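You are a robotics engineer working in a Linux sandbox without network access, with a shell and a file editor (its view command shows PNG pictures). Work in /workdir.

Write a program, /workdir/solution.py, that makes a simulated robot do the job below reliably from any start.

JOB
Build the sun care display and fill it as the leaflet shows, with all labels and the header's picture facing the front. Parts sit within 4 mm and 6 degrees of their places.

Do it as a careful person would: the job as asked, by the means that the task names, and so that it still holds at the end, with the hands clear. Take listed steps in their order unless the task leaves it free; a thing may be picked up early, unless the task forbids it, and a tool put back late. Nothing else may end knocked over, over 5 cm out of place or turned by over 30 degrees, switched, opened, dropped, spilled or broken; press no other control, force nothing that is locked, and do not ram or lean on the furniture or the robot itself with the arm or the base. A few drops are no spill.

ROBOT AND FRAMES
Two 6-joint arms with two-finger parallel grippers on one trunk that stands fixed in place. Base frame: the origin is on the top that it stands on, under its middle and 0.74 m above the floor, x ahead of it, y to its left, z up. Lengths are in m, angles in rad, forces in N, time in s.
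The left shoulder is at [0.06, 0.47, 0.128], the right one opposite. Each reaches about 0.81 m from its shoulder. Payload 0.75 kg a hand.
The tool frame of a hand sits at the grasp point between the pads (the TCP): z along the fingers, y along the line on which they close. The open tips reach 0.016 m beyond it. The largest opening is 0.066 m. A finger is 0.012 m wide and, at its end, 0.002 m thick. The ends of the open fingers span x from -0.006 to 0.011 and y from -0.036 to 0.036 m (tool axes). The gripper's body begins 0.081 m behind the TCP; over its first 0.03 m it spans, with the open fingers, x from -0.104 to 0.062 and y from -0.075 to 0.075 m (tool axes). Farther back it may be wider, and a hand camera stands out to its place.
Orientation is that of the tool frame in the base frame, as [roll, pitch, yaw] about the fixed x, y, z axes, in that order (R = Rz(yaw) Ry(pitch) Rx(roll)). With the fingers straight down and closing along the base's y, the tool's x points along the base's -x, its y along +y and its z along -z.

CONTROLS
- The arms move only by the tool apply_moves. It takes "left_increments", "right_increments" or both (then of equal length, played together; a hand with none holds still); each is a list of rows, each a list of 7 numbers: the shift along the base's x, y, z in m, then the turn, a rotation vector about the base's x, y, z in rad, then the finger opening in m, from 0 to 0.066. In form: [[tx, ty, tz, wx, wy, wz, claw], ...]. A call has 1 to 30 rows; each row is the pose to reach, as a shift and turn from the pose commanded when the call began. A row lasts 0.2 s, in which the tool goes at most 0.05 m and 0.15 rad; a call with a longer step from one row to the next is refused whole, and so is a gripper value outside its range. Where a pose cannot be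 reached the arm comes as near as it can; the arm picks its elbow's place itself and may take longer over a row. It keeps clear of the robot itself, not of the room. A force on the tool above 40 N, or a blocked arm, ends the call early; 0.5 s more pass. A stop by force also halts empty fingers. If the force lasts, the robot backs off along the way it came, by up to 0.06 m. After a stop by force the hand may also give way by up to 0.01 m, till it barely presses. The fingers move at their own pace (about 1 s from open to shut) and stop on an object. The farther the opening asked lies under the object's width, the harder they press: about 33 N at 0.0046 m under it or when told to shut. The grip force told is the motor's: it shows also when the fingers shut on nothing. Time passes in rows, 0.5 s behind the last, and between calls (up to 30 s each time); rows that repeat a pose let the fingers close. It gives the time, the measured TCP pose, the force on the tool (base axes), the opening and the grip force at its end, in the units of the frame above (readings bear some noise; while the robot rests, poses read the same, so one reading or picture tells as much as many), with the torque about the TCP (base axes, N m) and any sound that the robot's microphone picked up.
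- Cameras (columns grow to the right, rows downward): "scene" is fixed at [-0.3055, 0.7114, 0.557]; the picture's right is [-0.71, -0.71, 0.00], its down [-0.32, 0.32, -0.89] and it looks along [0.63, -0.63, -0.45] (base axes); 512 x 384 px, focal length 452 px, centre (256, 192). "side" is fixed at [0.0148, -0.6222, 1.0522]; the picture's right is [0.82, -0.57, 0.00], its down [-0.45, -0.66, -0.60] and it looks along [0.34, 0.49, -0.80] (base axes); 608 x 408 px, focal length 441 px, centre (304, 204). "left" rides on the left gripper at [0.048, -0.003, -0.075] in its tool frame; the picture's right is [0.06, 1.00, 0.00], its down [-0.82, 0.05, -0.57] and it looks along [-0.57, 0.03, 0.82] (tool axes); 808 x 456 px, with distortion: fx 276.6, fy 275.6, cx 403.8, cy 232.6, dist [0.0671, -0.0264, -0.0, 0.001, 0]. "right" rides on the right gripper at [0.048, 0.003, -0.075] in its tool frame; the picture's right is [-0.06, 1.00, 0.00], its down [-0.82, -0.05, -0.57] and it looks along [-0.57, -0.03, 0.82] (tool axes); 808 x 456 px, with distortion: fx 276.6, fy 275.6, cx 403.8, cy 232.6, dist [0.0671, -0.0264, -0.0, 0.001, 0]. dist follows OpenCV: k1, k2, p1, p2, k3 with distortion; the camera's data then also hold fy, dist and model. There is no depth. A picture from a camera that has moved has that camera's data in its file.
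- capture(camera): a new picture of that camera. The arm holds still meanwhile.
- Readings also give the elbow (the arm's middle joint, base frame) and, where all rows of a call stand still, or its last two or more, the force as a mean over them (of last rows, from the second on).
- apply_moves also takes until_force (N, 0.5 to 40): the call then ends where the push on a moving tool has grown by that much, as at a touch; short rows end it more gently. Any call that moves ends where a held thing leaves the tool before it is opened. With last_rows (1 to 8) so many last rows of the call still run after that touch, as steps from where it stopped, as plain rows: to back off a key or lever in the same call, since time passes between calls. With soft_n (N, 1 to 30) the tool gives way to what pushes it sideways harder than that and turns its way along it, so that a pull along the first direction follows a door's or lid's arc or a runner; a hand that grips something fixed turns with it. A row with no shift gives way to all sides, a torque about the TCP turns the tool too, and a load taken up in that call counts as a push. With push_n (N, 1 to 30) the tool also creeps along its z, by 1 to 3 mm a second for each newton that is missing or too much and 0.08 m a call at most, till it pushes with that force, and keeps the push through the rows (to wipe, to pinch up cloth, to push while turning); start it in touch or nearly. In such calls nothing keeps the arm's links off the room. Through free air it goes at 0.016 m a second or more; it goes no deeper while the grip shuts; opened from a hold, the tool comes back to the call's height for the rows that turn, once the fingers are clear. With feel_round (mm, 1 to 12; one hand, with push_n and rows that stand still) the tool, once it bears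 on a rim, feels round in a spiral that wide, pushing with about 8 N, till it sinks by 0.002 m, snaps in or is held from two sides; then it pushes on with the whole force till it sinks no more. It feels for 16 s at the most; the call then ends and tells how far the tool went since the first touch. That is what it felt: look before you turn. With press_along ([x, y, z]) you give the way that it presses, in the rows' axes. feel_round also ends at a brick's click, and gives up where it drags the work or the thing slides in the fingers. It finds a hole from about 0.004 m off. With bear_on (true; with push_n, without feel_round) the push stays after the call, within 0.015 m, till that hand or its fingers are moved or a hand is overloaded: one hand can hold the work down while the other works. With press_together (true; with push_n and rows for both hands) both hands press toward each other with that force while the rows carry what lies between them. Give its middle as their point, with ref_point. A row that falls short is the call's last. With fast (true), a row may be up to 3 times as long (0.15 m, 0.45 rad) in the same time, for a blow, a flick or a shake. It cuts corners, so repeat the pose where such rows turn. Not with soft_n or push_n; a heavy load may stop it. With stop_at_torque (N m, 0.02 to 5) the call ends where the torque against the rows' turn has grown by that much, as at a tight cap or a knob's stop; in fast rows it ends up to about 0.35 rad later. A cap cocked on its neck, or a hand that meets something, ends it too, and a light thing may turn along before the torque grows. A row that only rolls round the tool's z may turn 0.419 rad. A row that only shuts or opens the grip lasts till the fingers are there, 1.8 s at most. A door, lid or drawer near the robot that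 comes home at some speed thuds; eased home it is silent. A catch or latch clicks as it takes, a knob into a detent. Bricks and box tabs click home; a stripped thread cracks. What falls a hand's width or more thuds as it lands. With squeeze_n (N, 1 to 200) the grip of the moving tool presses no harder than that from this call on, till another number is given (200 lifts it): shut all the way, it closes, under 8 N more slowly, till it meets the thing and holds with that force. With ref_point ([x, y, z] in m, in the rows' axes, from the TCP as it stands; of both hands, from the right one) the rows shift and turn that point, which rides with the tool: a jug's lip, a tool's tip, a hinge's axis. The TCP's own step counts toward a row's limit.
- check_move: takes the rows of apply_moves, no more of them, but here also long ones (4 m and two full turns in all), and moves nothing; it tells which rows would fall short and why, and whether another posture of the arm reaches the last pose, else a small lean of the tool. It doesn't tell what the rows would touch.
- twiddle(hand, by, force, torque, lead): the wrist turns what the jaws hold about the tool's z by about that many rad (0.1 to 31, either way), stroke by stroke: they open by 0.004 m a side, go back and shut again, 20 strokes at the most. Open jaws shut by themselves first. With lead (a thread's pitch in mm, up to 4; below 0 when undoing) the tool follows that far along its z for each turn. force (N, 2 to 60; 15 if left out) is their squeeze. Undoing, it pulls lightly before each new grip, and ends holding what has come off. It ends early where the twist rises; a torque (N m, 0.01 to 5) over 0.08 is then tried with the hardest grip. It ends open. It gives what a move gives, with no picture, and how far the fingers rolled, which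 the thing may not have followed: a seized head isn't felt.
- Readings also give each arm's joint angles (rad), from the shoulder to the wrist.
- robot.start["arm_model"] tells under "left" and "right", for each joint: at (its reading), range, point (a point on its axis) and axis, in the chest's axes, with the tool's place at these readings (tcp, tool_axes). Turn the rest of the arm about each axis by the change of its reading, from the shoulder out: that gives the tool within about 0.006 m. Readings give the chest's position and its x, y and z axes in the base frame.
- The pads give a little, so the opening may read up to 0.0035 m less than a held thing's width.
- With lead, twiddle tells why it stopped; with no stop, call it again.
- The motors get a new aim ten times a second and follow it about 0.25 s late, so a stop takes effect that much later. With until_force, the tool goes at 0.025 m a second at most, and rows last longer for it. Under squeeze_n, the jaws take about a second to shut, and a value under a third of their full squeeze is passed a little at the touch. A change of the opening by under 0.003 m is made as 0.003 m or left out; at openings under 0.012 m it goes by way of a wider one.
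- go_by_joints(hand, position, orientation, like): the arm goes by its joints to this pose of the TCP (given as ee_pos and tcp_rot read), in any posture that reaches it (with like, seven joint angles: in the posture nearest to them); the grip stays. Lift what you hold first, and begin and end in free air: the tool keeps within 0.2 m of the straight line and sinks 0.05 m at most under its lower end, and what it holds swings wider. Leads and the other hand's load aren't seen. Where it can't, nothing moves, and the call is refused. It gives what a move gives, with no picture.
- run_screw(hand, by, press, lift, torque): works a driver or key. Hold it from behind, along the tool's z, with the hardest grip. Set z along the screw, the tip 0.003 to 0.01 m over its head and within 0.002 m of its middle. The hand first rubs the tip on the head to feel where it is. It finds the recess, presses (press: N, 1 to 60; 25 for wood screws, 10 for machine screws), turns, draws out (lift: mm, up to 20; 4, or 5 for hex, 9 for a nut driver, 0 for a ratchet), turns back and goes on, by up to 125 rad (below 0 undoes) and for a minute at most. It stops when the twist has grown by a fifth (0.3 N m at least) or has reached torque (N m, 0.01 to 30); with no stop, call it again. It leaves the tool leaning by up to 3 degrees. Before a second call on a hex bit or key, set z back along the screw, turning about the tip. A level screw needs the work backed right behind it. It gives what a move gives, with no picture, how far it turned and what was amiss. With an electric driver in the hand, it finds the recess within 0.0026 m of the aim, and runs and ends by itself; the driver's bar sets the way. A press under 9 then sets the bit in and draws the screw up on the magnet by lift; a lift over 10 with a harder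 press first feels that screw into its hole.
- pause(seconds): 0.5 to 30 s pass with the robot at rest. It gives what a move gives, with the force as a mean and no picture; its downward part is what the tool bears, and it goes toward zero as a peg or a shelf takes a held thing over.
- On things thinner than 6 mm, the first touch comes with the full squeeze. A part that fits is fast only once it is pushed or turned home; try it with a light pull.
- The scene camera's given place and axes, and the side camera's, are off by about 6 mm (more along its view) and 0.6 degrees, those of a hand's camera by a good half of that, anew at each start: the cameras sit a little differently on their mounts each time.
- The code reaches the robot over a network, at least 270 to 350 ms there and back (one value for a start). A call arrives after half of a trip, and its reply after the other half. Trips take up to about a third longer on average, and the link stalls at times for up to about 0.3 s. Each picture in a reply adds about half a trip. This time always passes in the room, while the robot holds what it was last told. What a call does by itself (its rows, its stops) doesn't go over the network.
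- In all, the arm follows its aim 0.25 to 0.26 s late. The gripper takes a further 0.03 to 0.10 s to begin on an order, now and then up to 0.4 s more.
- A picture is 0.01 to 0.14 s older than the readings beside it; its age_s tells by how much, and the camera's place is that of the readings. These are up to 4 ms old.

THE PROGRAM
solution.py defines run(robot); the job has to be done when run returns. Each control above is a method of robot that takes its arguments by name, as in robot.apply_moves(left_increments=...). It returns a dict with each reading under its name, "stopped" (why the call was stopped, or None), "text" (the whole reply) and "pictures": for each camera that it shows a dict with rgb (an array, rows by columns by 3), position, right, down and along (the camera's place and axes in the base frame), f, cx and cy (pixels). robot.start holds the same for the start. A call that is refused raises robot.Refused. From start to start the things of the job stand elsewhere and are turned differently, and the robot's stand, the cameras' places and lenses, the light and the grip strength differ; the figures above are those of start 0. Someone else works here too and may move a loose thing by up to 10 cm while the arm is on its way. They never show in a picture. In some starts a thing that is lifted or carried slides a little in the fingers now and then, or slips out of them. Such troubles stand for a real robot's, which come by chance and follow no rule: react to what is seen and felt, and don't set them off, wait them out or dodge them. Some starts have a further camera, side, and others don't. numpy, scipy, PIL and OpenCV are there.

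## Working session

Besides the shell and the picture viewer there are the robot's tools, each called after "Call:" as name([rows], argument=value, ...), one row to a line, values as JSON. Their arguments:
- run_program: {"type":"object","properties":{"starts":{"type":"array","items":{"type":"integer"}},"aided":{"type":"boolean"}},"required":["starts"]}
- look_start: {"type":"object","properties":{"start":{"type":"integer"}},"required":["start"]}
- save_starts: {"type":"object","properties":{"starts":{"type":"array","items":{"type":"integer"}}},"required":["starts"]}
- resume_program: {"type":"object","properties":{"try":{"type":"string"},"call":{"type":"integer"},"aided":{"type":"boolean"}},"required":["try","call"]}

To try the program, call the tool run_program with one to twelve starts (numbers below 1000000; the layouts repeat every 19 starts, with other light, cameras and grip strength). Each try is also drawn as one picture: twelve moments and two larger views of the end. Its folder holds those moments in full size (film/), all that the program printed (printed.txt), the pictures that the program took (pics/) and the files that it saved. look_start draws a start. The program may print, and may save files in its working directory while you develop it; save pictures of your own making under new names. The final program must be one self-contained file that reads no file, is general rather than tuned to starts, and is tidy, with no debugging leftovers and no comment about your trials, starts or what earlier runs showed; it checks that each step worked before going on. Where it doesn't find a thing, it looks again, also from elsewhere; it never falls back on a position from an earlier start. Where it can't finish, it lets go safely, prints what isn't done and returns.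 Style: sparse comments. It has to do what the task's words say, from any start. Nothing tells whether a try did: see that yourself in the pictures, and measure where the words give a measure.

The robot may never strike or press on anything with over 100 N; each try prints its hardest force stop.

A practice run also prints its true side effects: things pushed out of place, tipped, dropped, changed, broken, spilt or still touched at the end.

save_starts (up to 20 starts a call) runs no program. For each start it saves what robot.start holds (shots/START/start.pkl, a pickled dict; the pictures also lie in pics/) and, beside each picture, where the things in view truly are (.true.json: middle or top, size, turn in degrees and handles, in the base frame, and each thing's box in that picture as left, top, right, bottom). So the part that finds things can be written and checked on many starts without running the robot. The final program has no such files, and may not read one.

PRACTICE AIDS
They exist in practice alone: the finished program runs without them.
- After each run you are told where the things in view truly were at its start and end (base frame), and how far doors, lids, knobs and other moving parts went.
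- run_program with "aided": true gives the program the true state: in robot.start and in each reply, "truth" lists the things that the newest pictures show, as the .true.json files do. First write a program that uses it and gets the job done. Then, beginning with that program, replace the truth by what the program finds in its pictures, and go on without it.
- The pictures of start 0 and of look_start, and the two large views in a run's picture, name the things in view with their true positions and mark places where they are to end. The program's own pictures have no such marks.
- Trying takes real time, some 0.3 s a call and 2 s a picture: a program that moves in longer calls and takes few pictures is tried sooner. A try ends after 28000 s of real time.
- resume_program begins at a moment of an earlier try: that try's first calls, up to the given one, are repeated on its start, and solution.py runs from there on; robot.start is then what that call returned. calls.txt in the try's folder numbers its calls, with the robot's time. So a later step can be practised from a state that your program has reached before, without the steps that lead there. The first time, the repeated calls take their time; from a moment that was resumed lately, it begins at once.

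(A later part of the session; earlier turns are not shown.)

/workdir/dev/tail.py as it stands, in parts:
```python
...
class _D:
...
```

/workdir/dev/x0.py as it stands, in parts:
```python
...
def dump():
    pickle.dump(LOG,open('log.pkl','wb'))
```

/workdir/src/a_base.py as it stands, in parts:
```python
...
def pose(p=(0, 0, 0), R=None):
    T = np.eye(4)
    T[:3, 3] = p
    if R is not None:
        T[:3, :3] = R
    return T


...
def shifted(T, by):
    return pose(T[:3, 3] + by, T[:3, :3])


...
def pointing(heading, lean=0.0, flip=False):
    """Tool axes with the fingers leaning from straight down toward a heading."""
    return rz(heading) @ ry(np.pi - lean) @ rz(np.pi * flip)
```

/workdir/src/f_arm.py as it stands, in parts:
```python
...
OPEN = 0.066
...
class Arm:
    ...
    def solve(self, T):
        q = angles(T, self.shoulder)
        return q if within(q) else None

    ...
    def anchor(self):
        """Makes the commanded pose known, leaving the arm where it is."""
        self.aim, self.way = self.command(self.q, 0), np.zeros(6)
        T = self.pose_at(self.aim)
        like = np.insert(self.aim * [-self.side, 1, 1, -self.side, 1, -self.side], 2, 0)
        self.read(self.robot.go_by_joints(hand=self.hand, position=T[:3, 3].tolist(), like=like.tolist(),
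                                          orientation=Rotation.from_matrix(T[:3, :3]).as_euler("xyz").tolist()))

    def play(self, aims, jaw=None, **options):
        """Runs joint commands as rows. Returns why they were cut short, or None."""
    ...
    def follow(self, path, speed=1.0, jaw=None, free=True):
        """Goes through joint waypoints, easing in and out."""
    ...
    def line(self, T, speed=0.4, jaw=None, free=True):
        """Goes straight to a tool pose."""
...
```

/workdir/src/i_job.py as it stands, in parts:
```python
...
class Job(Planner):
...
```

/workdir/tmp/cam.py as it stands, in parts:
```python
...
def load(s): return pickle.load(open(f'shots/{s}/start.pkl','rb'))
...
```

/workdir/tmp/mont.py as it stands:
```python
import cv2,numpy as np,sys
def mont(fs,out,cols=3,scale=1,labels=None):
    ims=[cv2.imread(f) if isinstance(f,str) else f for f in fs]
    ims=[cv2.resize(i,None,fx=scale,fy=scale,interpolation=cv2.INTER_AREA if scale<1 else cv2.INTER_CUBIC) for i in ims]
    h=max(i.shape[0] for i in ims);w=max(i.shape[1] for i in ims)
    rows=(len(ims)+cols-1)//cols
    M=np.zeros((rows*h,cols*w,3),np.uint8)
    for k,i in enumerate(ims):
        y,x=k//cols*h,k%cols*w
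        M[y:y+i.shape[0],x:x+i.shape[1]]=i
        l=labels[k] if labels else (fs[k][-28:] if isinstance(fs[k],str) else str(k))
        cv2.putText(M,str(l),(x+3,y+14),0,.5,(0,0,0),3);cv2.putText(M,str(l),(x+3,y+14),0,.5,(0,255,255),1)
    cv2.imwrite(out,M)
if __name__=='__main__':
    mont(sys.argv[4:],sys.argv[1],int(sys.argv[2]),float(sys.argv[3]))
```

```bash
cd /workdir && cat dev/lib.py dev/joints.py dev/ov.py tmp/exp1.py tmp/lay.py; ls runs runs/012_start8 | head -60; grep -n -A60 "INSTALL orange" runs/012_start8/log.txt | cut -c1-220 | head -90
```

```text
import sys,glob,os,pickle,time,json
os.environ['OMP_NUM_THREADS']=os.environ['OPENBLAS_NUM_THREADS']='1'
for f in sorted(glob.glob('/workdir/src/*.py')): exec(compile(open(f).read(),f,'exec'))
sys.path[:0]=['/workdir/tmp','/workdir/dev']
from mont import mont
np.set_printoptions(precision=2,suppress=True,linewidth=200)
KINDS={k.name:k for v in list(globals().values()) for k in (v if isinstance(v,list) else [v]) if isinstance(k,Kind)}
class Rec:
    def __init__(s,d):
        s.d=d=d if d.startswith('/') else glob.glob(f'/workdir/runs/{d}')[0];s.__dict__.update(pickle.load(open(d+'/rec.pkl','rb')))
        s.caps=[r for r in s.rec if r[0]=='capture']
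        s.files=[f for f in sorted(glob.glob(d+'/pics/*.png'),key=lambda f:int(os.path.basename(f).split('_')[0]))][-len(s.caps):]
    def picture(s,n):
        k=n-s.first-1;h=s.caps[k][1]['camera'];assert h in s.files[k]
        return dict(s.caps[k][2]['pictures'][h],rgb=cv2.imread(s.files[k])[:,:,::-1].copy())
class Diverged(BaseException): pass
class Replay:
    class Refused(Exception): pass
    def __init__(s,rec,k=0,n=None): s.R=rec;s.start=rec.start;s.k=k;s.n=rec.first if n is None else n
    def __getattr__(s,name):
        def f(**kw):
            if s.k>=len(s.R.rec) or s.R.rec[s.k][0]!=name: raise Diverged(f'{s.k} {name}')
            m=s.R.rec[s.k][2];s.k+=1
            if isinstance(m,str): raise s.Refused(m)
            if name=='capture': s.n+=1;m=dict(m,pictures={kw['camera']:s.R.picture(s.n)})
            return m
        return f
def overlay(R,n,z=1.0,kinds=None,crop=None,size=400,marks=True):
    p=R.picture(n);fs=[f for f in R.fits if f['n']==n and (not kinds or any(f['kind'].startswith(k) for k in kinds))]
    v=View(p,fs[0]['lens'] if fs else np.zeros(3))
    if fs: mask_fingers(v,fs[0]['mount'],fs[0]['gap'])
    if crop and fs:
        f=fs[-1];X=f['X'] if f['X'] is not None else f['exp'];sh=KINDS[f['kind']].shape
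        c=apply(X,sh.middle*[1,1,crop[1]]);px=v.project(c);h=crop[0]*MM*277/c[2];z=size/2/h;o=px+h;W=H=size
    else: o=v.size-1.;W,H=(v.size*z).astype(int)
    im=cv2.warpAffine(v.rgb[:,:,::-1].copy(),np.array([[-1/z,0,o[0]],[0,-1/z,o[1]]]),(W,H),flags=cv2.INTER_CUBIC|cv2.WARP_INVERSE_MAP)
    for f in fs if marks else ():
        sh=KINDS[f['kind']].shape
        for X,fitted in([(f['X'],1)] if f['ok'] else [(f['exp'],0),(f['X'],1)]):
            if X is None: continue
            i,px,nn,sg=v.trace(sh,X)
            if not len(i): continue
            g,st=v.edges(px,nn,sg,1.5)
            for a,ok in zip((o-px)*z,(st>3.5)&(abs(g)<.9)): cv2.circle(im,tuple(int(round(x*8)) for x in a),6,((0,255,0) if ok else (0,0,255)) if fitted else (255,0,255),-1,cv2.LINE_AA,3)
    return im
exec(open('/workdir/dev/lib.py').read())
def moves(R):
    cmd={};last={h:R.start for h in SIDE};out=[]
    sh={h:np.array(R.start['arm_model'][h]['point'][1])+R.start['chest position'] for h in SIDE}
    rd=lambda m,h:angles(pose(m[h+'_ee_pos'],Rotation.from_euler('xyz',m[h+'_tcp_rot']).as_matrix()),sh[h])
    m0=R.start
    for i,(n,k,m) in enumerate(R.rec):
        if isinstance(m,str) or n=='capture': continue
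        if n=='go_by_joints': cmd[k['hand']]=pose(k['position'],Rotation.from_euler('xyz',k['orientation']).as_matrix())
        if n=='apply_moves':
            for h in SIDE:
                r=k.get(h+'_increments')
                if r and h in cmd:
                    Ts=np.array([pose(cmd[h][:3,3]+x[:3],turn(x[3:6])@cmd[h][:3,:3]) for x in r])
                    out.append(dict(i=i+1,h=h,a0=angles(cmd[h],sh[h]),aims=angles(Ts,sh[h]),q0=rd(m0,h),q=rd(m,h),F=m[h+'_contact_force'],gap=m[h+'_finger_gap'],sh=sh[h],t0=m0['t'],t=m['t']));cmd[h]=Ts[-1]
        m0=m
    return out
if __name__=='__main__':
    for o in moves(Rec(sys.argv[1])):
        if int(sys.argv[2])<=o['i']<=int(sys.argv[3]):
            f=lambda v:' '.join(f'{x*1e3:6.1f}' for x in v)
            print(o['i'],o['h'][0],f"{len(o['aims']):2d}",'aim-q',f(o['aims'][-1]-o['q']),'| dq',f(np.clip(o['q']-o['q0'],-.099,.099)))
"""ov.py run cols zoom|cR[,zshare] n... [kind...]"""
exec(open('/workdir/dev/lib.py').read())
a=sys.argv[1:];R=Rec(a[0]);ns=[];kinds=[];marks=True
for x in a[3:]:
    if x=='raw': marks=False
    elif x[0].isdigit(): ns+=list(range(int(x.split('-')[0]),int(x.split('-')[-1])+1))
    else: kinds.append(x)
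crop=(list(map(float,a[2][1:].split(',')))+[1])[:2] if a[2][0]=='c' else None
mont([overlay(R,n,1 if crop else float(a[2]),kinds,crop,marks=marks) for n in ns],'/workdir/tmp/a.png',int(a[1]),1,[str(n) for n in ns])
def _insert(self, arm, seat, local):
    thing, parent, watcher = seat.thing, seat.parent, self.other(arm)
    keys = thing.kind.shape.corners
    def tool(h, x=0, y=0): return parent.T @ local @ pose([x*MM, y*MM, seat.depth + h*MM]) @ inv(thing.local)
    def miss(): return _f((apply(inv(parent.T @ local) @ thing.T, [0,0,0]) - seat.depth * UP)/MM) + ' F' + _f(_D.last[arm.hand+'_contact_force'],0)
    def measure(*arms): return [self.check_hold(arm, a, parent)[0] for a in arms]
    self.go(arm, arm.solve(tool(14))); measure(arm)
    self.go(watcher, self.viewpoint(watcher, thing, parent, keys)); measure(watcher)
    for over in (3, 7):
        for axis in (0, 1):
            arm.line(tool(6, 0, 6), .15); arm.settle(tool(3, 0, 6), thing.local[:3,3], tries=2)
            arm.line(tool(-over, 0, 6), .06, free=False); print('over', over, 'axis', axis, miss())
            for d in (2, 4, 7, 0, -2):
                arm.line(tool(-over, d*(axis==0), 6+d*(axis==1)), .06, free=False); a = miss()
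                if d in (7, -2): measure(watcher, arm); a += ' seen ' + miss()
                print('  ', d, a)
    for dx, dy in ((1.5, 1.5), (-1, -2.5)):
        arm.line(tool(6, dx, dy), .15, free=False); measure(watcher, arm); arm.settle(tool(2, dx, dy), thing.local[:3,3], tries=3); print('start', miss())
        m = arm.robot.apply_moves(**{arm.hand + '_increments': [[0,0,0,0,0,0,0]]*5}, push_n=8, feel_round=5, press_along=[0,0,-1]); arm.read(m)
        print(m['stopped'], [l for l in m['text'].split('\n') if not l.startswith(('left_','right_','chest'))], miss()); measure(watcher, arm); print(miss())
        arm.anchor()
    raise _Stop
Job.insert = _insert
import json,glob,pickle,cv2,numpy as np,sys
sys.path.insert(0,'tmp')
from mont import mont
def truth(s):
    T={}
    for f in glob.glob(f'shots/{s}/pics/*.true.json'):
        for t in json.load(open(f))['things']:
            T[(t['name'],tuple(t['centre']))]=t
    return [T[k] for k in sorted(T)]
COL={'blue':(255,80,0),'cooling':(255,100,180),'display plinth':(160,160,0),'display shelf':(80,200,220),'green':(0,200,0),'header':(255,200,0),'lip':(180,80,255),'orange':(0,120,255),'shelf support':(90,90,90),'slotted':(40,80,130),'sun':(0,160,255),'white':(130,130,130),'yellow':(0,220,220)}
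if __name__=='__main__':
  ims=[]
  for s in range(19):
    im=np.full((270,430,3),255,np.uint8)
    P=lambda x,y:(int(225-y*300),int(245-x*300))
    for y in(.47,-.47):
        cv2.circle(im,P(.06,y),25,(0,0,0),1)
    cv2.circle(im,P(0,0),13,(0,0,0),1)
    for t in truth(s):
        c=[v for k,v in COL.items() if t['name'].startswith(k)][0]
        a=np.radians(t['yaw']);R=np.array([[np.cos(a),-np.sin(a)],[np.sin(a),np.cos(a)]])
        q=[R@(np.array(t['size'][:2])/2*k)+t['centre'][:2] for k in[(1,1),(1,-1),(-1,-1),(-1,1)]]
        cv2.polylines(im,[np.array([P(*p) for p in q])],True,c,2)
    ims.append(im)
  mont(ims,'tmp/m2.png',4)
  for n in ['display plinth','display shelf','header board','slotted part holder','sun topper']:
    print(n)
    for s in range(19):
        print('  ',s,[(t['centre'][:2],t['yaw']) for t in truth(s) if t['name']==n][0],end='' if s%3!=2 else '\n')
    print()
runs:
002_start0
003_start4
003_start8
004_start10
004_start12
004_start4
004_start8
005_start10
005_start4
006_start10
006_start4
007_start13
007_start8
008_start13
009_start4
009_start8
010_start4
011_start4
012_start0
012_start1
012_start8

runs/012_start8:
calls.txt
ck_147.pkl
ck_202.pkl
ck_36.pkl
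ck_94.pkl
film
film.png
log.txt
pics
printed.txt
rec.pkl
solution.py
281: 202  480.8 INSTALL orange tube
282- 202  480.8  INSPECT orange tube
283- 202  480.8   PARK L
284- 203  487.5    go L [293 556 366] q[0.35 -0.35 1.45 0.00 1.90 0.00] miss[-0.8 0.7 -2.4]
285- 204  492.9   go R [409 -65 136] q[1.09 0.58 1.15 -0.69 1.41 1.63] miss[-0.1 0.5 -5.7]
286- 205  492.9   #55R orange tube True n115 s0.85 u0.6 d[0.4 2.4 -1.0 0.1 -0.0 -0.8] err[1.1 -0.2 0.1] -1.2d lean 0.0/0
287- 205  492.9  plan R w4 spot[0 0 106] z[0.17 0.00 -0.98] x[-0.98 0.00 -0.17] STAGE [280 -350]
288- 205  492.9  PICK R orange tube 
289- 205  492.9   PARK L
290- 206  499.1   go R [479 -99 175] q[0.70 0.66 0.77 0.08 1.55 -0.46] miss[0.7 -1.5 2.3]
291- 207  499.1   #56R orange tube False n101 s0.81 u0.4 d[-0.3 -1.0 -0.1 0.1 -0.0 1.1] err[1.1 -0.2 0.1] -1.2d lean 0.0/0
292- 207  499.1   TROUBLE the orange tube is not where it was pick
293- 207  499.1  RECOVER 
294- 207  499.1  INSPECT orange tube
295- 207  499.1   PARK L
296- 208  501.9   go R [475 -118 190] q[0.70 0.76 0.52 0.01 1.83 -0.41] miss[1.8 -2.4 2.3]
297- 209  501.9   #57R orange tube False n106 s0.83 u0.3 d[0.4 -1.6 0.2 -0.1 -0.0 1.5] err[1.1 -0.2 0.1] -1.2d lean 0.0/0
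298- 209  501.9   RELOCATE orange tube R 
299- 209  501.9    search orange tube False [480 -93 56] 
300- 210  505.5    go R [441 -142 235] q[0.69 0.16 1.41 0.06 1.07 -0.12] miss[-0.3 1.1 -2.5]
301- 211  505.5    search orange tube True [480 -95 56] err[1.2 -1.6 0.1] -0.5d lean 0.0/0
302- 211  505.5   PARK L
303- 212  511.1   go R [411 -78 160] q[1.05 0.48 1.23 -0.61 1.33 1.47] miss[-0.9 -0.1 0.3]
304- 213  511.1   #59R orange tube True n110 s0.86 u0.2 d[0.4 0.2 -0.3 -0.0 0.1 0.7] err[1.3 -0.8 0.1] 0.3d lean 0.0/0
305- 213  511.1  plan R w4 spot[0 0 106] z[0.17 0.00 -0.98] x[-0.98 0.00 -0.17] STAGE [310 -350]
306- 213  511.1  PICK R orange tube 
307- 213  511.1   PARK L
308- 214  517.1   go R [479 -98 173] q[0.70 0.66 0.77 0.08 1.56 -0.49] miss[0.8 1.0 0.1]
309- 215  517.1   #60R orange tube False n107 s0.83 u0.2 d[0.5 -0.9 0.2 -0.0 -0.0 -1.2] err[1.3 -0.8 0.1] 0.3d lean 0.0/0
310- 215  517.1   TROUBLE the orange tube is not where it was pick
311- 215  517.1  RECOVER 
312- 215  517.1  INSPECT orange tube
313- 215  517.1   PARK L
314- 216  520.9   go R [474 -102 167] q[0.73 0.69 0.74 -0.01 1.62 0.13] miss[0.8 1.5 1.0]
315- 217  520.9   #61R orange tube True n97 s0.86 u0.4 d[-0.0 -1.0 0.1 -0.1 0.1 -0.8] err[2.2 -0.7 0.1] -0.5d lean 0.0/0
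316- 217  520.9  plan R w4 spot[0 0 106] z[0.17 0.00 -0.98] x[-0.98 0.00 -0.17] STAGE [160 -200]
317- 217  520.9  PICK R orange tube 
318- 217  520.9   PARK L
319- 218  524.7   go R [479 -100 171] q[0.70 0.67 0.76 0.08 1.56 -0.48] miss[-0.1 -1.8 -2.3]
320- 219  524.7   #62R orange tube False n105 s0.82 u0.3 d[-0.0 -1.1 0.2 -0.1 -0.0 0.7] err[2.2 -0.7 0.1] -0.5d lean 0.0/0
321- 219  524.7   TROUBLE the orange tube is not where it was pick
322- 219  524.7  RECOVER 
323- 219  524.7  INSPECT orange tube
324- 219  524.7   PARK L
325- 220  527.5   go R [478 -131 169] q[0.66 0.65 0.80 0.05 1.63 -0.72] miss[-0.1 -0.7 -0.4]
326- 221  527.5   #63R orange tube False n107 s0.80 u0.4 d[1.2 -0.6 0.5 -0.1 -0.1 0.3] err[2.2 -0.7 0.1] -0.5d lean 0.0/0
327- 221  527.5   RELOCATE orange tube R 
328- 221  527.5    search orange tube False [481 -94 56] 
329- 222  530.8    go R [456 -185 248] q[0.51 0.22 1.27 0.29 1.33 -0.77] miss[1.1 -0.4 -1.3]
330- 223  530.8    search orange tube False [481 -94 56] 
331- 224  534.5    go R [429 -166 231] q[0.62 0.22 1.32 0.17 1.34 -0.57] miss[0.9 -0.7 2.7]
332- 225  534.5    search orange tube True [481 -99 56] err[1.7 -5.8 0.1] -178.9d lean 0.0/0
333- 225  534.5   PARK L
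334- 226  541.2   go R [386 -91 135] q[1.00 0.37 1.43 -0.41 1.17 1.24] miss[-1.1 1.5 1.5]
335- 227  541.2   #66R orange tube True n121 s0.88 u0.9 d[-4.0 -2.3 0.5 0.0 0.0 -1.5] err[0.9 -1.7 0.1] -0.4d lean 0.0/0
336- 227  541.2  plan R w4 spot[0 0 106] z[0.17 0.00 -0.98] x[-0.98 0.00 -0.17] STAGE [280 -380]
337- 227  541.2  PICK R orange tube 
338- 227  541.2   PARK L
339- 228  547.0   go R [476 -99 173] q[0.70 0.66 0.78 0.08 1.55 -0.48] miss[-1.7 1.0 -0.1]
340- 229  547.0   #67R orange tube False n96 s0.74 u0.7 d[0.8 -1.0 0.7 -0.1 -0.1 -1.4] err[0.9 -1.7 0.1] -0.4d lean 0.0/0
341- 229  547.0   TROUBLE the orange tube is not where it was pick
```

View /workdir/start0/pics/000_side.png

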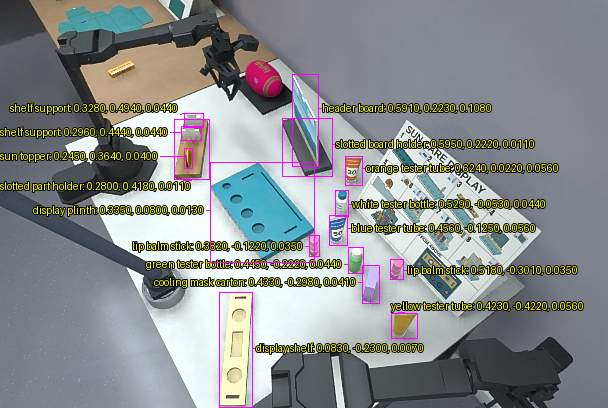

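```bash
cd /workdir && python3 dev/ov.py 012_start8 4 c70 55 56 57 59 60 61 62 63 raw
```

```text
(no output)
```

View /workdir/tmp/a.png

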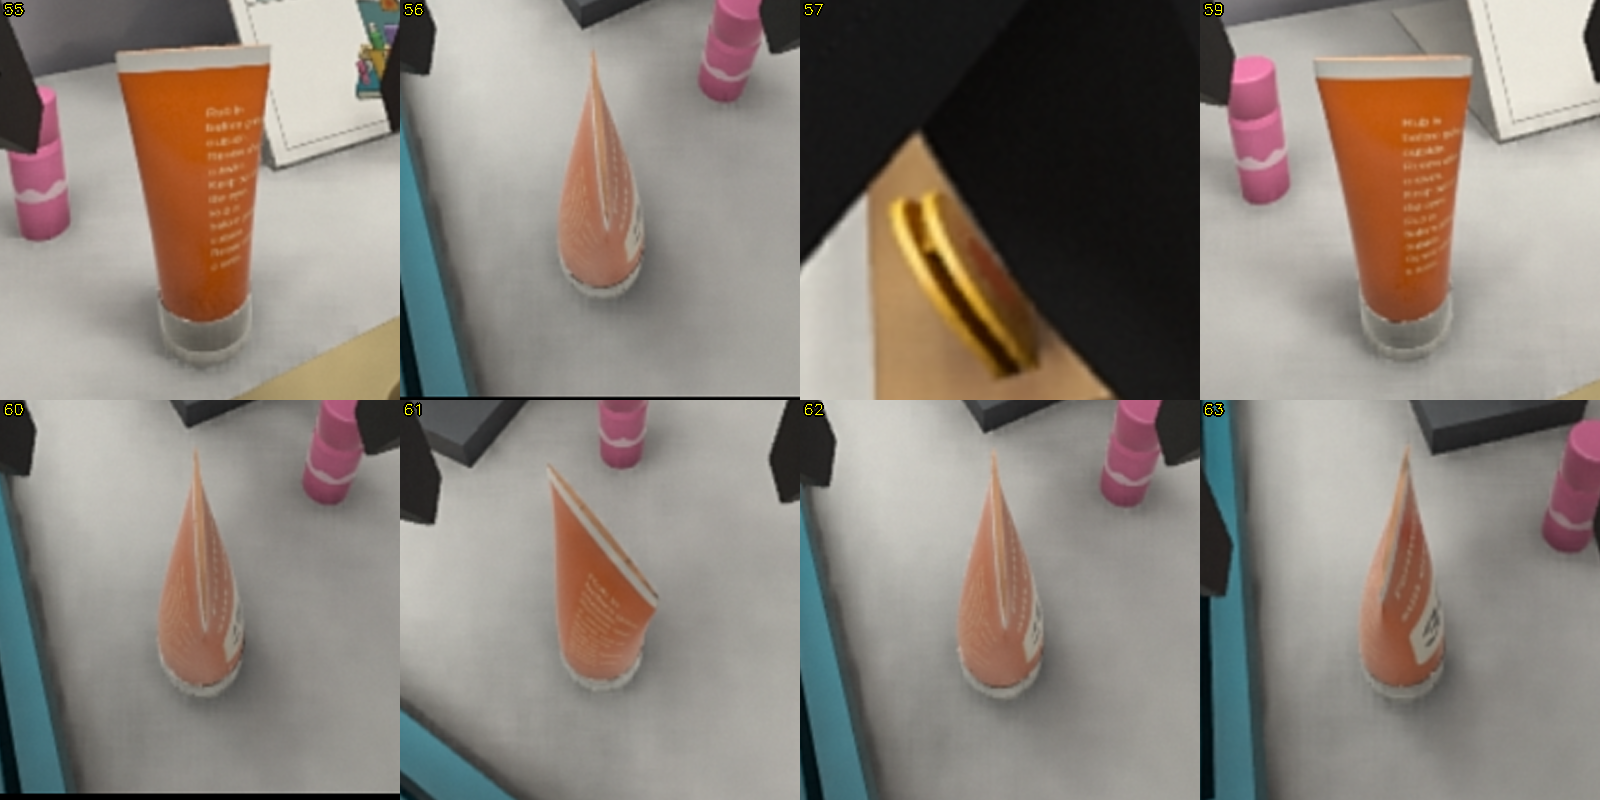

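```bash
cd /workdir && cat > tmp/exp2.py <<'EOF'
def _work(self):
    arm = self.right
    arm.line(shifted(arm.tool, [-0.02, 0, 0.05]), jaw=OPEN)
    q = arm.solve(pose([0.33, -0.2, 0.16], pointing(0.5, 0.2)))
    arm.follow([q]); arm.anchor()
    out = []
    def step(d, n=1, tag=''):
        a0 = arm.aim.copy()
        arm.play([a0 + np.array(d) * 1e-3 * (k + 1) / n for k in range(n)])
        out.append((tag, arm.aim.copy(), arm.reading.copy(), _D.t))
    E = np.eye(6)
    for j, (big, small) in enumerate([(4, 1), (20, 2), (9, 2), (2, 2), (5, 2), (4, 2)]):
        step(E[j] * (big + 4), 3, f'j{j}')
        for k in range(5): step(E[j] * small, 1, f'j{j}')
        for k in range(4): step(-E[j] * big / 2, 1, f'j{j}')
        for k in range(6): step(-E[j] * small, 1, f'j{j}')
        for k in range(2): step(0 * E[j], 5, f'j{j} still')
        step(E[j] * big * 2, 1, f'j{j}')
        for k in range(3): step(E[j] * small * 2, 1, f'j{j}')
    _pk.dump(out, open('out.pkl', 'wb'))
Job.work = _work
EOF
./build.sh dev/tail.py tmp/exp2.py; cat build.sh
```

```text
#!/bin/sh
cd /workdir; cat src/*.py "$@" > solution.py
```

Call:
run_program(starts=[4], aided=true)

```text
start 4: the program ran to its end; ended at 165 s after 136 calls; force stops 0; side effects: none; picture: runs/013_start4/film.png
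truly, at the start (base frame, m): shelf support middle [0.213, 0.512, 0.044], turned -75.0 degrees; shelf support middle [0.229, 0.454, 0.044], turned -75.0 degrees; display shelf middle [0.282, -0.343, 0.007], turned -91.0 degrees; header board middle [0.615, 0.17, 0.108], turned -71.0 degrees; sun topper middle [0.253, 0.362, 0.04], turned -75.0 degrees; yellow tester tube middle [0.175, -0.31, 0.056], turned -151.0 degrees; orange tester tube middle [0.4, -0.137, 0.056], turned 50.0 degrees; blue tester tube middle [0.208, -0.123, 0.056], turned -52.0 degrees; green tester bottle middle [0.503, -0.242, 0.044], turned 134.0 degrees; white tester bottle middle [0.427, -0.382, 0.044], turned 96.0 degrees; cooling mask carton middle [0.434, -0.314, 0.041], turned 164.0 degrees; lip balm stick middle [0.486, -0.385, 0.035], turned 139.0 degrees; lip balm stick middle [0.437, -0.22, 0.035], turned 163.0 degrees; display plinth middle [0.335, 0.08, 0.013], turned -90.0 degrees; slotted board holder middle [0.618, 0.172, 0.011], turned -71.0 degrees; slotted part holder middle [0.237, 0.425, 0.011], turned -75.0 degrees
truly, at the end (base frame, m): shelf support middle [0.213, 0.512, 0.044], turned -75.0 degrees; shelf support middle [0.229, 0.454, 0.044], turned -75.0 degrees; display shelf middle [0.282, -0.343, 0.007], turned -91.0 degrees; header board middle [0.615, 0.17, 0.108], turned -71.0 degrees; sun topper middle [0.253, 0.362, 0.04], turned -75.0 degrees; yellow tester tube middle [0.175, -0.31, 0.056], turned -151.0 degrees; orange tester tube middle [0.4, -0.137, 0.056], turned 50.0 degrees; blue tester tube middle [0.208, -0.123, 0.056], turned -52.0 degrees; green tester bottle middle [0.503, -0.242, 0.044], turned 134.0 degrees; white tester bottle middle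 [0.427, -0.382, 0.044], turned 96.0 degrees; cooling mask carton middle [0.434, -0.314, 0.041], turned 164.0 degrees; lip balm stick middle [0.486, -0.385, 0.035], turned 139.0 degrees; lip balm stick middle [0.437, -0.22, 0.035], turned 163.0 degrees; display plinth middle [0.335, 0.08, 0.013], turned -90.0 degrees; leaflet middle [0.664, -0.27, 0.133], turned -90.0 degrees; slotted board holder middle [0.618, 0.172, 0.011], turned -71.0 degrees
calls 136 pics 0 t 164 cpu 1 done 0
```

```bash
cd /workdir && python3 - <<'EOF'
import pickle,numpy as np
o=pickle.load(open('runs/013_start4/out.pkl','rb'))
f=lambda v:' '.join(f'{x*1e3:6.1f}' for x in v)
for (t0,a0,q0,s0),(t,a,q,s) in zip(o,o[1:]):
    j=int(t[1]); print(t[:5].ljust(5),f'{(a-a0)[j]*1e3:5.0f} a-q {(a-q)[j]*1e3:6.1f} | dq',f(q-q0))
print(f(a-q))
EOF
```

```text
j0        1 a-q    3.5 | dq    0.2    0.2   -0.5   -0.0    0.4    0.2
j0        1 a-q    1.2 | dq    3.4   -1.7    1.2   -0.0   -0.5   -0.6
j0        1 a-q    2.2 | dq   -0.0    0.3   -1.0    0.0    0.7   -0.1
j0        1 a-q    3.0 | dq    0.2    0.1   -0.8   -0.0    0.7    0.2
j0        1 a-q    0.4 | dq    3.6    0.3    0.0    0.5   -0.5    1.4
j0       -2 a-q   -2.0 | dq    0.4   -0.4    0.3   -0.5   -0.8    1.5
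j0       -2 a-q   -4.2 | dq    0.2    0.2   -0.3   -0.0    0.1    0.2
j0       -2 a-q   -6.0 | dq   -0.2    0.1   -0.5    0.1    0.4   -0.3
j0       -2 a-q   -3.7 | dq   -4.3    0.4   -0.8    0.9    0.1   -4.6
j0       -1 a-q   -4.3 | dq   -0.4    0.4   -0.5    0.1    0.1   -0.5
j0       -1 a-q   -5.1 | dq   -0.2   -0.3    0.0    0.0    0.3   -0.2
j0       -1 a-q   -5.8 | dq   -0.3    0.5   -0.5   -1.4    0.5    1.3
j0       -1 a-q   -4.9 | dq   -1.9   -0.2    0.2   -0.2    0.0    1.2
j0       -1 a-q   -5.7 | dq   -0.2    0.2   -0.3    0.0    0.0   -0.2
j0       -1 a-q   -2.3 | dq   -4.4   -0.9    1.0    1.1   -0.5   -0.8
j0 st     0 a-q   -1.7 | dq   -0.6   -0.2    0.3    0.1   -0.1   -0.6
j0 st     0 a-q   -1.5 | dq   -0.2   -0.2    0.3    0.0   -0.1   -0.2
j0        8 a-q    0.7 | dq    5.8    0.2   -0.6   -1.4    0.8    2.4
j0        2 a-q    2.9 | dq   -0.2   -0.3    0.0    1.3   -0.1   -1.8
j0        2 a-q    1.7 | dq    3.2    1.3   -1.2   -0.3   -0.0    1.3
j0        2 a-q    1.3 | dq    2.4   -0.1    0.8   -1.1   -0.3    0.9
j1       24 a-q    1.6 | dq    2.0    8.5    0.9   -0.9   -3.9   -2.0
j1        2 a-q    2.0 | dq   -0.4    1.6   -0.1    0.8    0.4   -0.6
j1        2 a-q    0.3 | dq   -0.2    3.7   -0.3    1.0   -0.5   -0.4
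j1        2 a-q    1.9 | dq    1.3    0.4    0.5   -2.4   -0.2    2.3
j1        2 a-q   -0.9 | dq   -0.1    4.8    0.4    1.0    0.8   -0.2
j1        2 a-q    0.9 | dq    0.2    0.1    1.2   -0.1   -1.3    0.3
j1      -10 a-q   -8.8 | dq   -1.0   -0.3    2.2    1.6   -3.5   -0.6
j1      -10 a-q  -19.2 | dq   -0.6    0.4   -0.4    2.9    1.2   -1.8
j1      -10 a-q  -29.5 | dq    0.8    0.3   -0.6   -2.3    3.2    0.8
j1      -10 a-q  -30.5 | dq   -1.3   -9.0    1.3    4.3   -1.1   -3.5
j1       -2 a-q  -31.4 | dq    0.3   -1.2    0.3   -1.2   -0.9    2.7
j1       -2 a-q  -33.6 | dq   -0.0    0.2   -1.3    0.0    1.1   -0.1
j1       -2 a-q  -33.6 | dq    0.1   -1.9   -0.1    0.0    2.0   -0.1
j1       -2 a-q  -34.2 | dq   -0.4   -1.4   -0.4    0.1    1.8   -0.5
j1       -2 a-q  -28.6 | dq    0.3   -7.7   -2.0   -3.1   -2.0    1.0
j1       -2 a-q  -29.5 | dq    0.2   -1.1    1.1   -0.4   -0.9    0.4
j1 st     0 a-q  -29.2 | dq    0.4   -0.2   -0.8   -0.1    1.0    0.4
j1 st     0 a-q  -28.6 | dq    0.0   -0.7   -0.2    0.0    0.9   -0.0
j1       40 a-q    2.0 | dq    0.7    9.4    1.5    0.6   -2.7   -0.8
j1        4 a-q    3.7 | dq   -0.1    2.3   -0.1    0.4    2.0   -0.2
j1        4 a-q   -1.2 | dq   -0.2    8.9    0.3    0.6   -1.1    0.1
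j1        4 a-q    0.7 | dq    0.3    2.1   -0.3   -1.4    0.8    1.0
j2       13 a-q   -2.7 | dq   -0.2    2.3    8.8    0.1   -0.6    1.4
j2        2 a-q   -1.4 | dq   -0.2   -0.1    0.8    0.0   -0.7   -0.2
j2        2 a-q   -3.5 | dq   -0.2   -0.3    4.0    1.6   -0.1   -1.7
j2        2 a-q   -5.5 | dq   -0.1    0.9    4.0   -0.4   -0.6   -1.6
j2        2 a-q   -4.0 | dq   -0.6    0.8    0.5    1.2    4.7   -1.1
j2        2 a-q   -2.0 | dq    1.0    0.3    0.0   -2.4    0.5    3.0
j2       -4 a-q   -7.1 | dq    0.2    0.6    0.6    0.0   -4.4   -0.7
j2       -4 a-q  -11.6 | dq    0.6   -0.3   -0.0   -0.1    0.3    0.6
j2       -4 a-q  -15.2 | dq    0.3   -0.2   -1.0   -0.8   -0.7    0.6
j2       -4 a-q  -13.3 | dq   -0.5    1.2   -6.4    1.2    1.6   -1.3
j2       -2 a-q  -14.2 | dq   -0.6   -0.4   -1.0    1.5   -1.2   -1.3
j2       -2 a-q  -10.0 | dq    0.5   -0.1   -6.3   -2.1    1.8    3.0
j2       -2 a-q  -11.4 | dq   -1.1   -0.1   -0.5    2.3   -0.1   -2.1
j2       -2 a-q  -12.4 | dq    0.2    0.6   -1.1   -0.0    0.5    0.2
j2       -2 a-q  -12.0 | dq    0.7    0.7   -2.3   -0.8   -0.2    0.9
j2       -2 a-q  -14.3 | dq    0.1   -0.6    0.3   -0.8   -1.6    0.4
j2 st     0 a-q  -12.3 | dq   -0.4    0.5   -2.0    0.1    1.5   -0.6
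j2 st     0 a-q  -12.3 | dq   -0.4   -0.4    0.0    0.4   -1.9   -0.6
j2       18 a-q    0.2 | dq    0.3    1.0    5.5   -0.4    2.1    0.8
j2        4 a-q   -4.1 | dq   -0.1    0.1    8.3   -0.3   -3.1   -0.5
j2        4 a-q   -3.3 | dq   -0.1   -0.7    3.1    2.2   -2.1    0.1
j2        4 a-q   -3.1 | dq    0.2    0.6    3.8   -5.9    1.8    2.9
j3        6 a-q    7.8 | dq    0.4    0.5    0.6    1.7    0.5   -0.3
j3        2 a-q    8.4 | dq   -0.3    0.2    0.7    1.4   -0.3   -0.8
j3        2 a-q   10.4 | dq    0.2   -0.5    1.3   -0.1   -0.8    0.3
j3        2 a-q    6.2 | dq    0.3    0.1    3.3    6.2   -1.1   -0.2
j3        2 a-q    1.1 | dq    0.3    1.1   -1.0    7.1    5.1    1.2
j3        2 a-q    3.1 | dq    0.2    0.3   -0.1   -0.0   -0.3    0.2
j3       -1 a-q    2.1 | dq    0.0    0.0    0.0    0.0    0.0    0.0
j3       -1 a-q    1.1 | dq    0.0    0.0    0.0    0.0    0.0    0.0
j3       -1 a-q    0.1 | dq    0.0    0.1    0.2   -0.0   -0.3    0.0
j3       -1 a-q   -0.9 | dq    0.2    0.2   -0.3   -0.0    0.1    0.2
j3       -2 a-q   -2.9 | dq   -0.2    0.2   -0.3    0.0    0.0   -0.2
j3       -2 a-q   -5.2 | dq   -0.2   -0.1    0.1    0.3   -0.1   -2.3
j3       -2 a-q    2.4 | dq   -0.1   -0.4    0.3   -9.6   -1.0    2.9
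j3       -2 a-q    0.2 | dq   -0.1   -0.0    0.0    0.2   -0.1   -1.1
j3       -2 a-q   -1.7 | dq    0.2    0.3   -0.1   -0.0   -0.3    0.2
j3       -2 a-q   -3.7 | dq    0.0   -0.1   -0.2    0.0    0.3   -0.0
j3 st     0 a-q   -3.8 | dq   -0.2    0.7   -0.8    0.0    0.1   -0.3
j3 st     0 a-q   -3.8 | dq   -0.2    0.2   -0.3    0.0    0.0   -0.2
j3        4 a-q    0.6 | dq    0.2   -0.2    0.0   -0.4   -0.7    0.3
j3        4 a-q    4.6 | dq    0.4    0.0   -0.0   -0.1    0.0    0.4
j3        4 a-q    3.8 | dq    0.7    0.6   -1.4    4.9    2.4    0.6
j3        4 a-q    7.7 | dq   -0.2   -0.2    0.3    0.0   -0.1   -0.2
j4        9 a-q    2.2 | dq    1.1    0.9   -0.2    1.5    4.1    1.4
j4        2 a-q    4.6 | dq    0.0   -0.3    0.8   -0.0   -0.4    0.0
j4        2 a-q    2.0 | dq   -1.2    0.7   -0.3    4.3    4.6   -2.0
j4        2 a-q    4.3 | dq   -0.2   -0.1    0.5    0.0   -0.4   -0.2
j4        2 a-q    6.8 | dq    0.0   -0.3    0.8   -0.0   -0.4    0.0
j4        2 a-q    8.1 | dq   -0.2    0.2    0.0    0.5    0.7   -1.4
j4       -2 a-q    6.4 | dq   -0.2   -0.5    1.3    0.0   -0.8   -0.1
j4       -2 a-q    3.9 | dq    0.6   -0.2    0.2   -0.1   -0.0    0.6
j4       -2 a-q   -0.8 | dq   -0.2    0.9   -1.3    0.8    2.3   -0.5
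j4       -2 a-q   -1.4 | dq    0.2   -1.0    1.1   -0.8   -1.9    0.5
j4       -2 a-q   -3.5 | dq    0.2    0.2   -0.3   -0.0    0.1    0.2
j4       -2 a-q   -5.8 | dq    0.2    0.1   -0.5   -0.0    0.4    0.2
j4       -2 a-q   -7.9 | dq   -0.0    0.4   -0.5    0.0    0.1   -0.0
j4       -2 a-q   -4.1 | dq   -0.8   -0.3   -0.6    4.4   -5.9   -0.7
j4       -2 a-q   -6.2 | dq   -0.0    0.4   -0.5    0.0    0.1   -0.0
j4       -2 a-q   -6.0 | dq    0.3   -0.7    1.0   -0.8   -2.2    0.7
j4 st     0 a-q   -6.8 | dq   -0.4    0.7   -1.5    0.1    0.8   -0.5
j4 st     0 a-q   -6.6 | dq    0.2    0.8   -0.6   -0.0   -0.2    0.2
j4       10 a-q    0.5 | dq    0.1    0.2   -0.4   -1.5    2.9    0.7
j4        4 a-q    4.7 | dq   -0.2   -0.7    0.8    0.0   -0.2   -0.2
j4        4 a-q    8.5 | dq    0.0    1.0    1.4   -1.5    0.2    1.8
j4        4 a-q    4.0 | dq   -0.7   -0.0   -0.1    3.6    8.5   -3.2
j5        8 a-q    7.0 | dq    0.2   -0.0    0.4   -1.8    0.2   -1.1
j5        2 a-q    2.5 | dq    0.2   -0.1    0.1   -0.8    0.3    6.5
j5        2 a-q    4.3 | dq    0.2   -0.1    0.5   -0.0   -0.4    0.2
j5        2 a-q    6.5 | dq   -0.2   -0.1    0.5    0.0   -0.4   -0.2
j5        2 a-q    2.9 | dq    0.3    0.2    0.1   -0.7   -0.0    5.6
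j5        2 a-q    4.4 | dq    0.4   -0.5    0.3   -0.0    0.3    0.4
j5       -2 a-q    2.8 | dq   -0.2    0.6   -0.8    0.4    1.1   -0.4
j5       -2 a-q    0.8 | dq    0.0    0.0    0.0    0.0    0.0    0.0
j5       -2 a-q   -1.2 | dq    0.0    0.0    0.0    0.0    0.0    0.0
j5       -2 a-q   -3.2 | dq    0.0    0.0    0.0    0.0    0.0    0.0
j5       -2 a-q   -5.5 | dq    0.2   -0.7    0.5   -0.4   -0.8    0.3
j5       -2 a-q   -7.5 | dq    0.0    0.0    0.0    0.0    0.0    0.0
j5       -2 a-q   -0.4 | dq   -1.2    0.2   -0.3    2.5    0.3   -9.1
j5       -2 a-q   -2.2 | dq   -0.2   -0.2    0.3    0.0   -0.1   -0.2
j5       -2 a-q   -4.2 | dq    0.0    0.1    0.2   -0.0   -0.3    0.0
j5       -2 a-q   -0.2 | dq    0.4   -0.0    0.0   -1.2    0.3   -6.0
j5 st     0 a-q    0.0 | dq   -0.2   -0.2    0.3    0.0   -0.1   -0.2
j5 st     0 a-q   -0.2 | dq    0.2   -0.1    0.5   -0.0   -0.4    0.2
j5        8 a-q    1.2 | dq   -0.3   -0.3    0.0    0.2    0.3    6.6
j5        4 a-q    5.2 | dq   -0.0    0.4   -0.5    0.0    0.1   -0.0
j5        4 a-q    3.6 | dq    0.3    0.0   -0.4   -0.7    0.6    5.5
j5        4 a-q    2.1 | dq    0.3    0.1   -0.2   -0.7    0.3    5.6
  -1.5  -10.2   -8.1    0.6    2.5    2.1
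```

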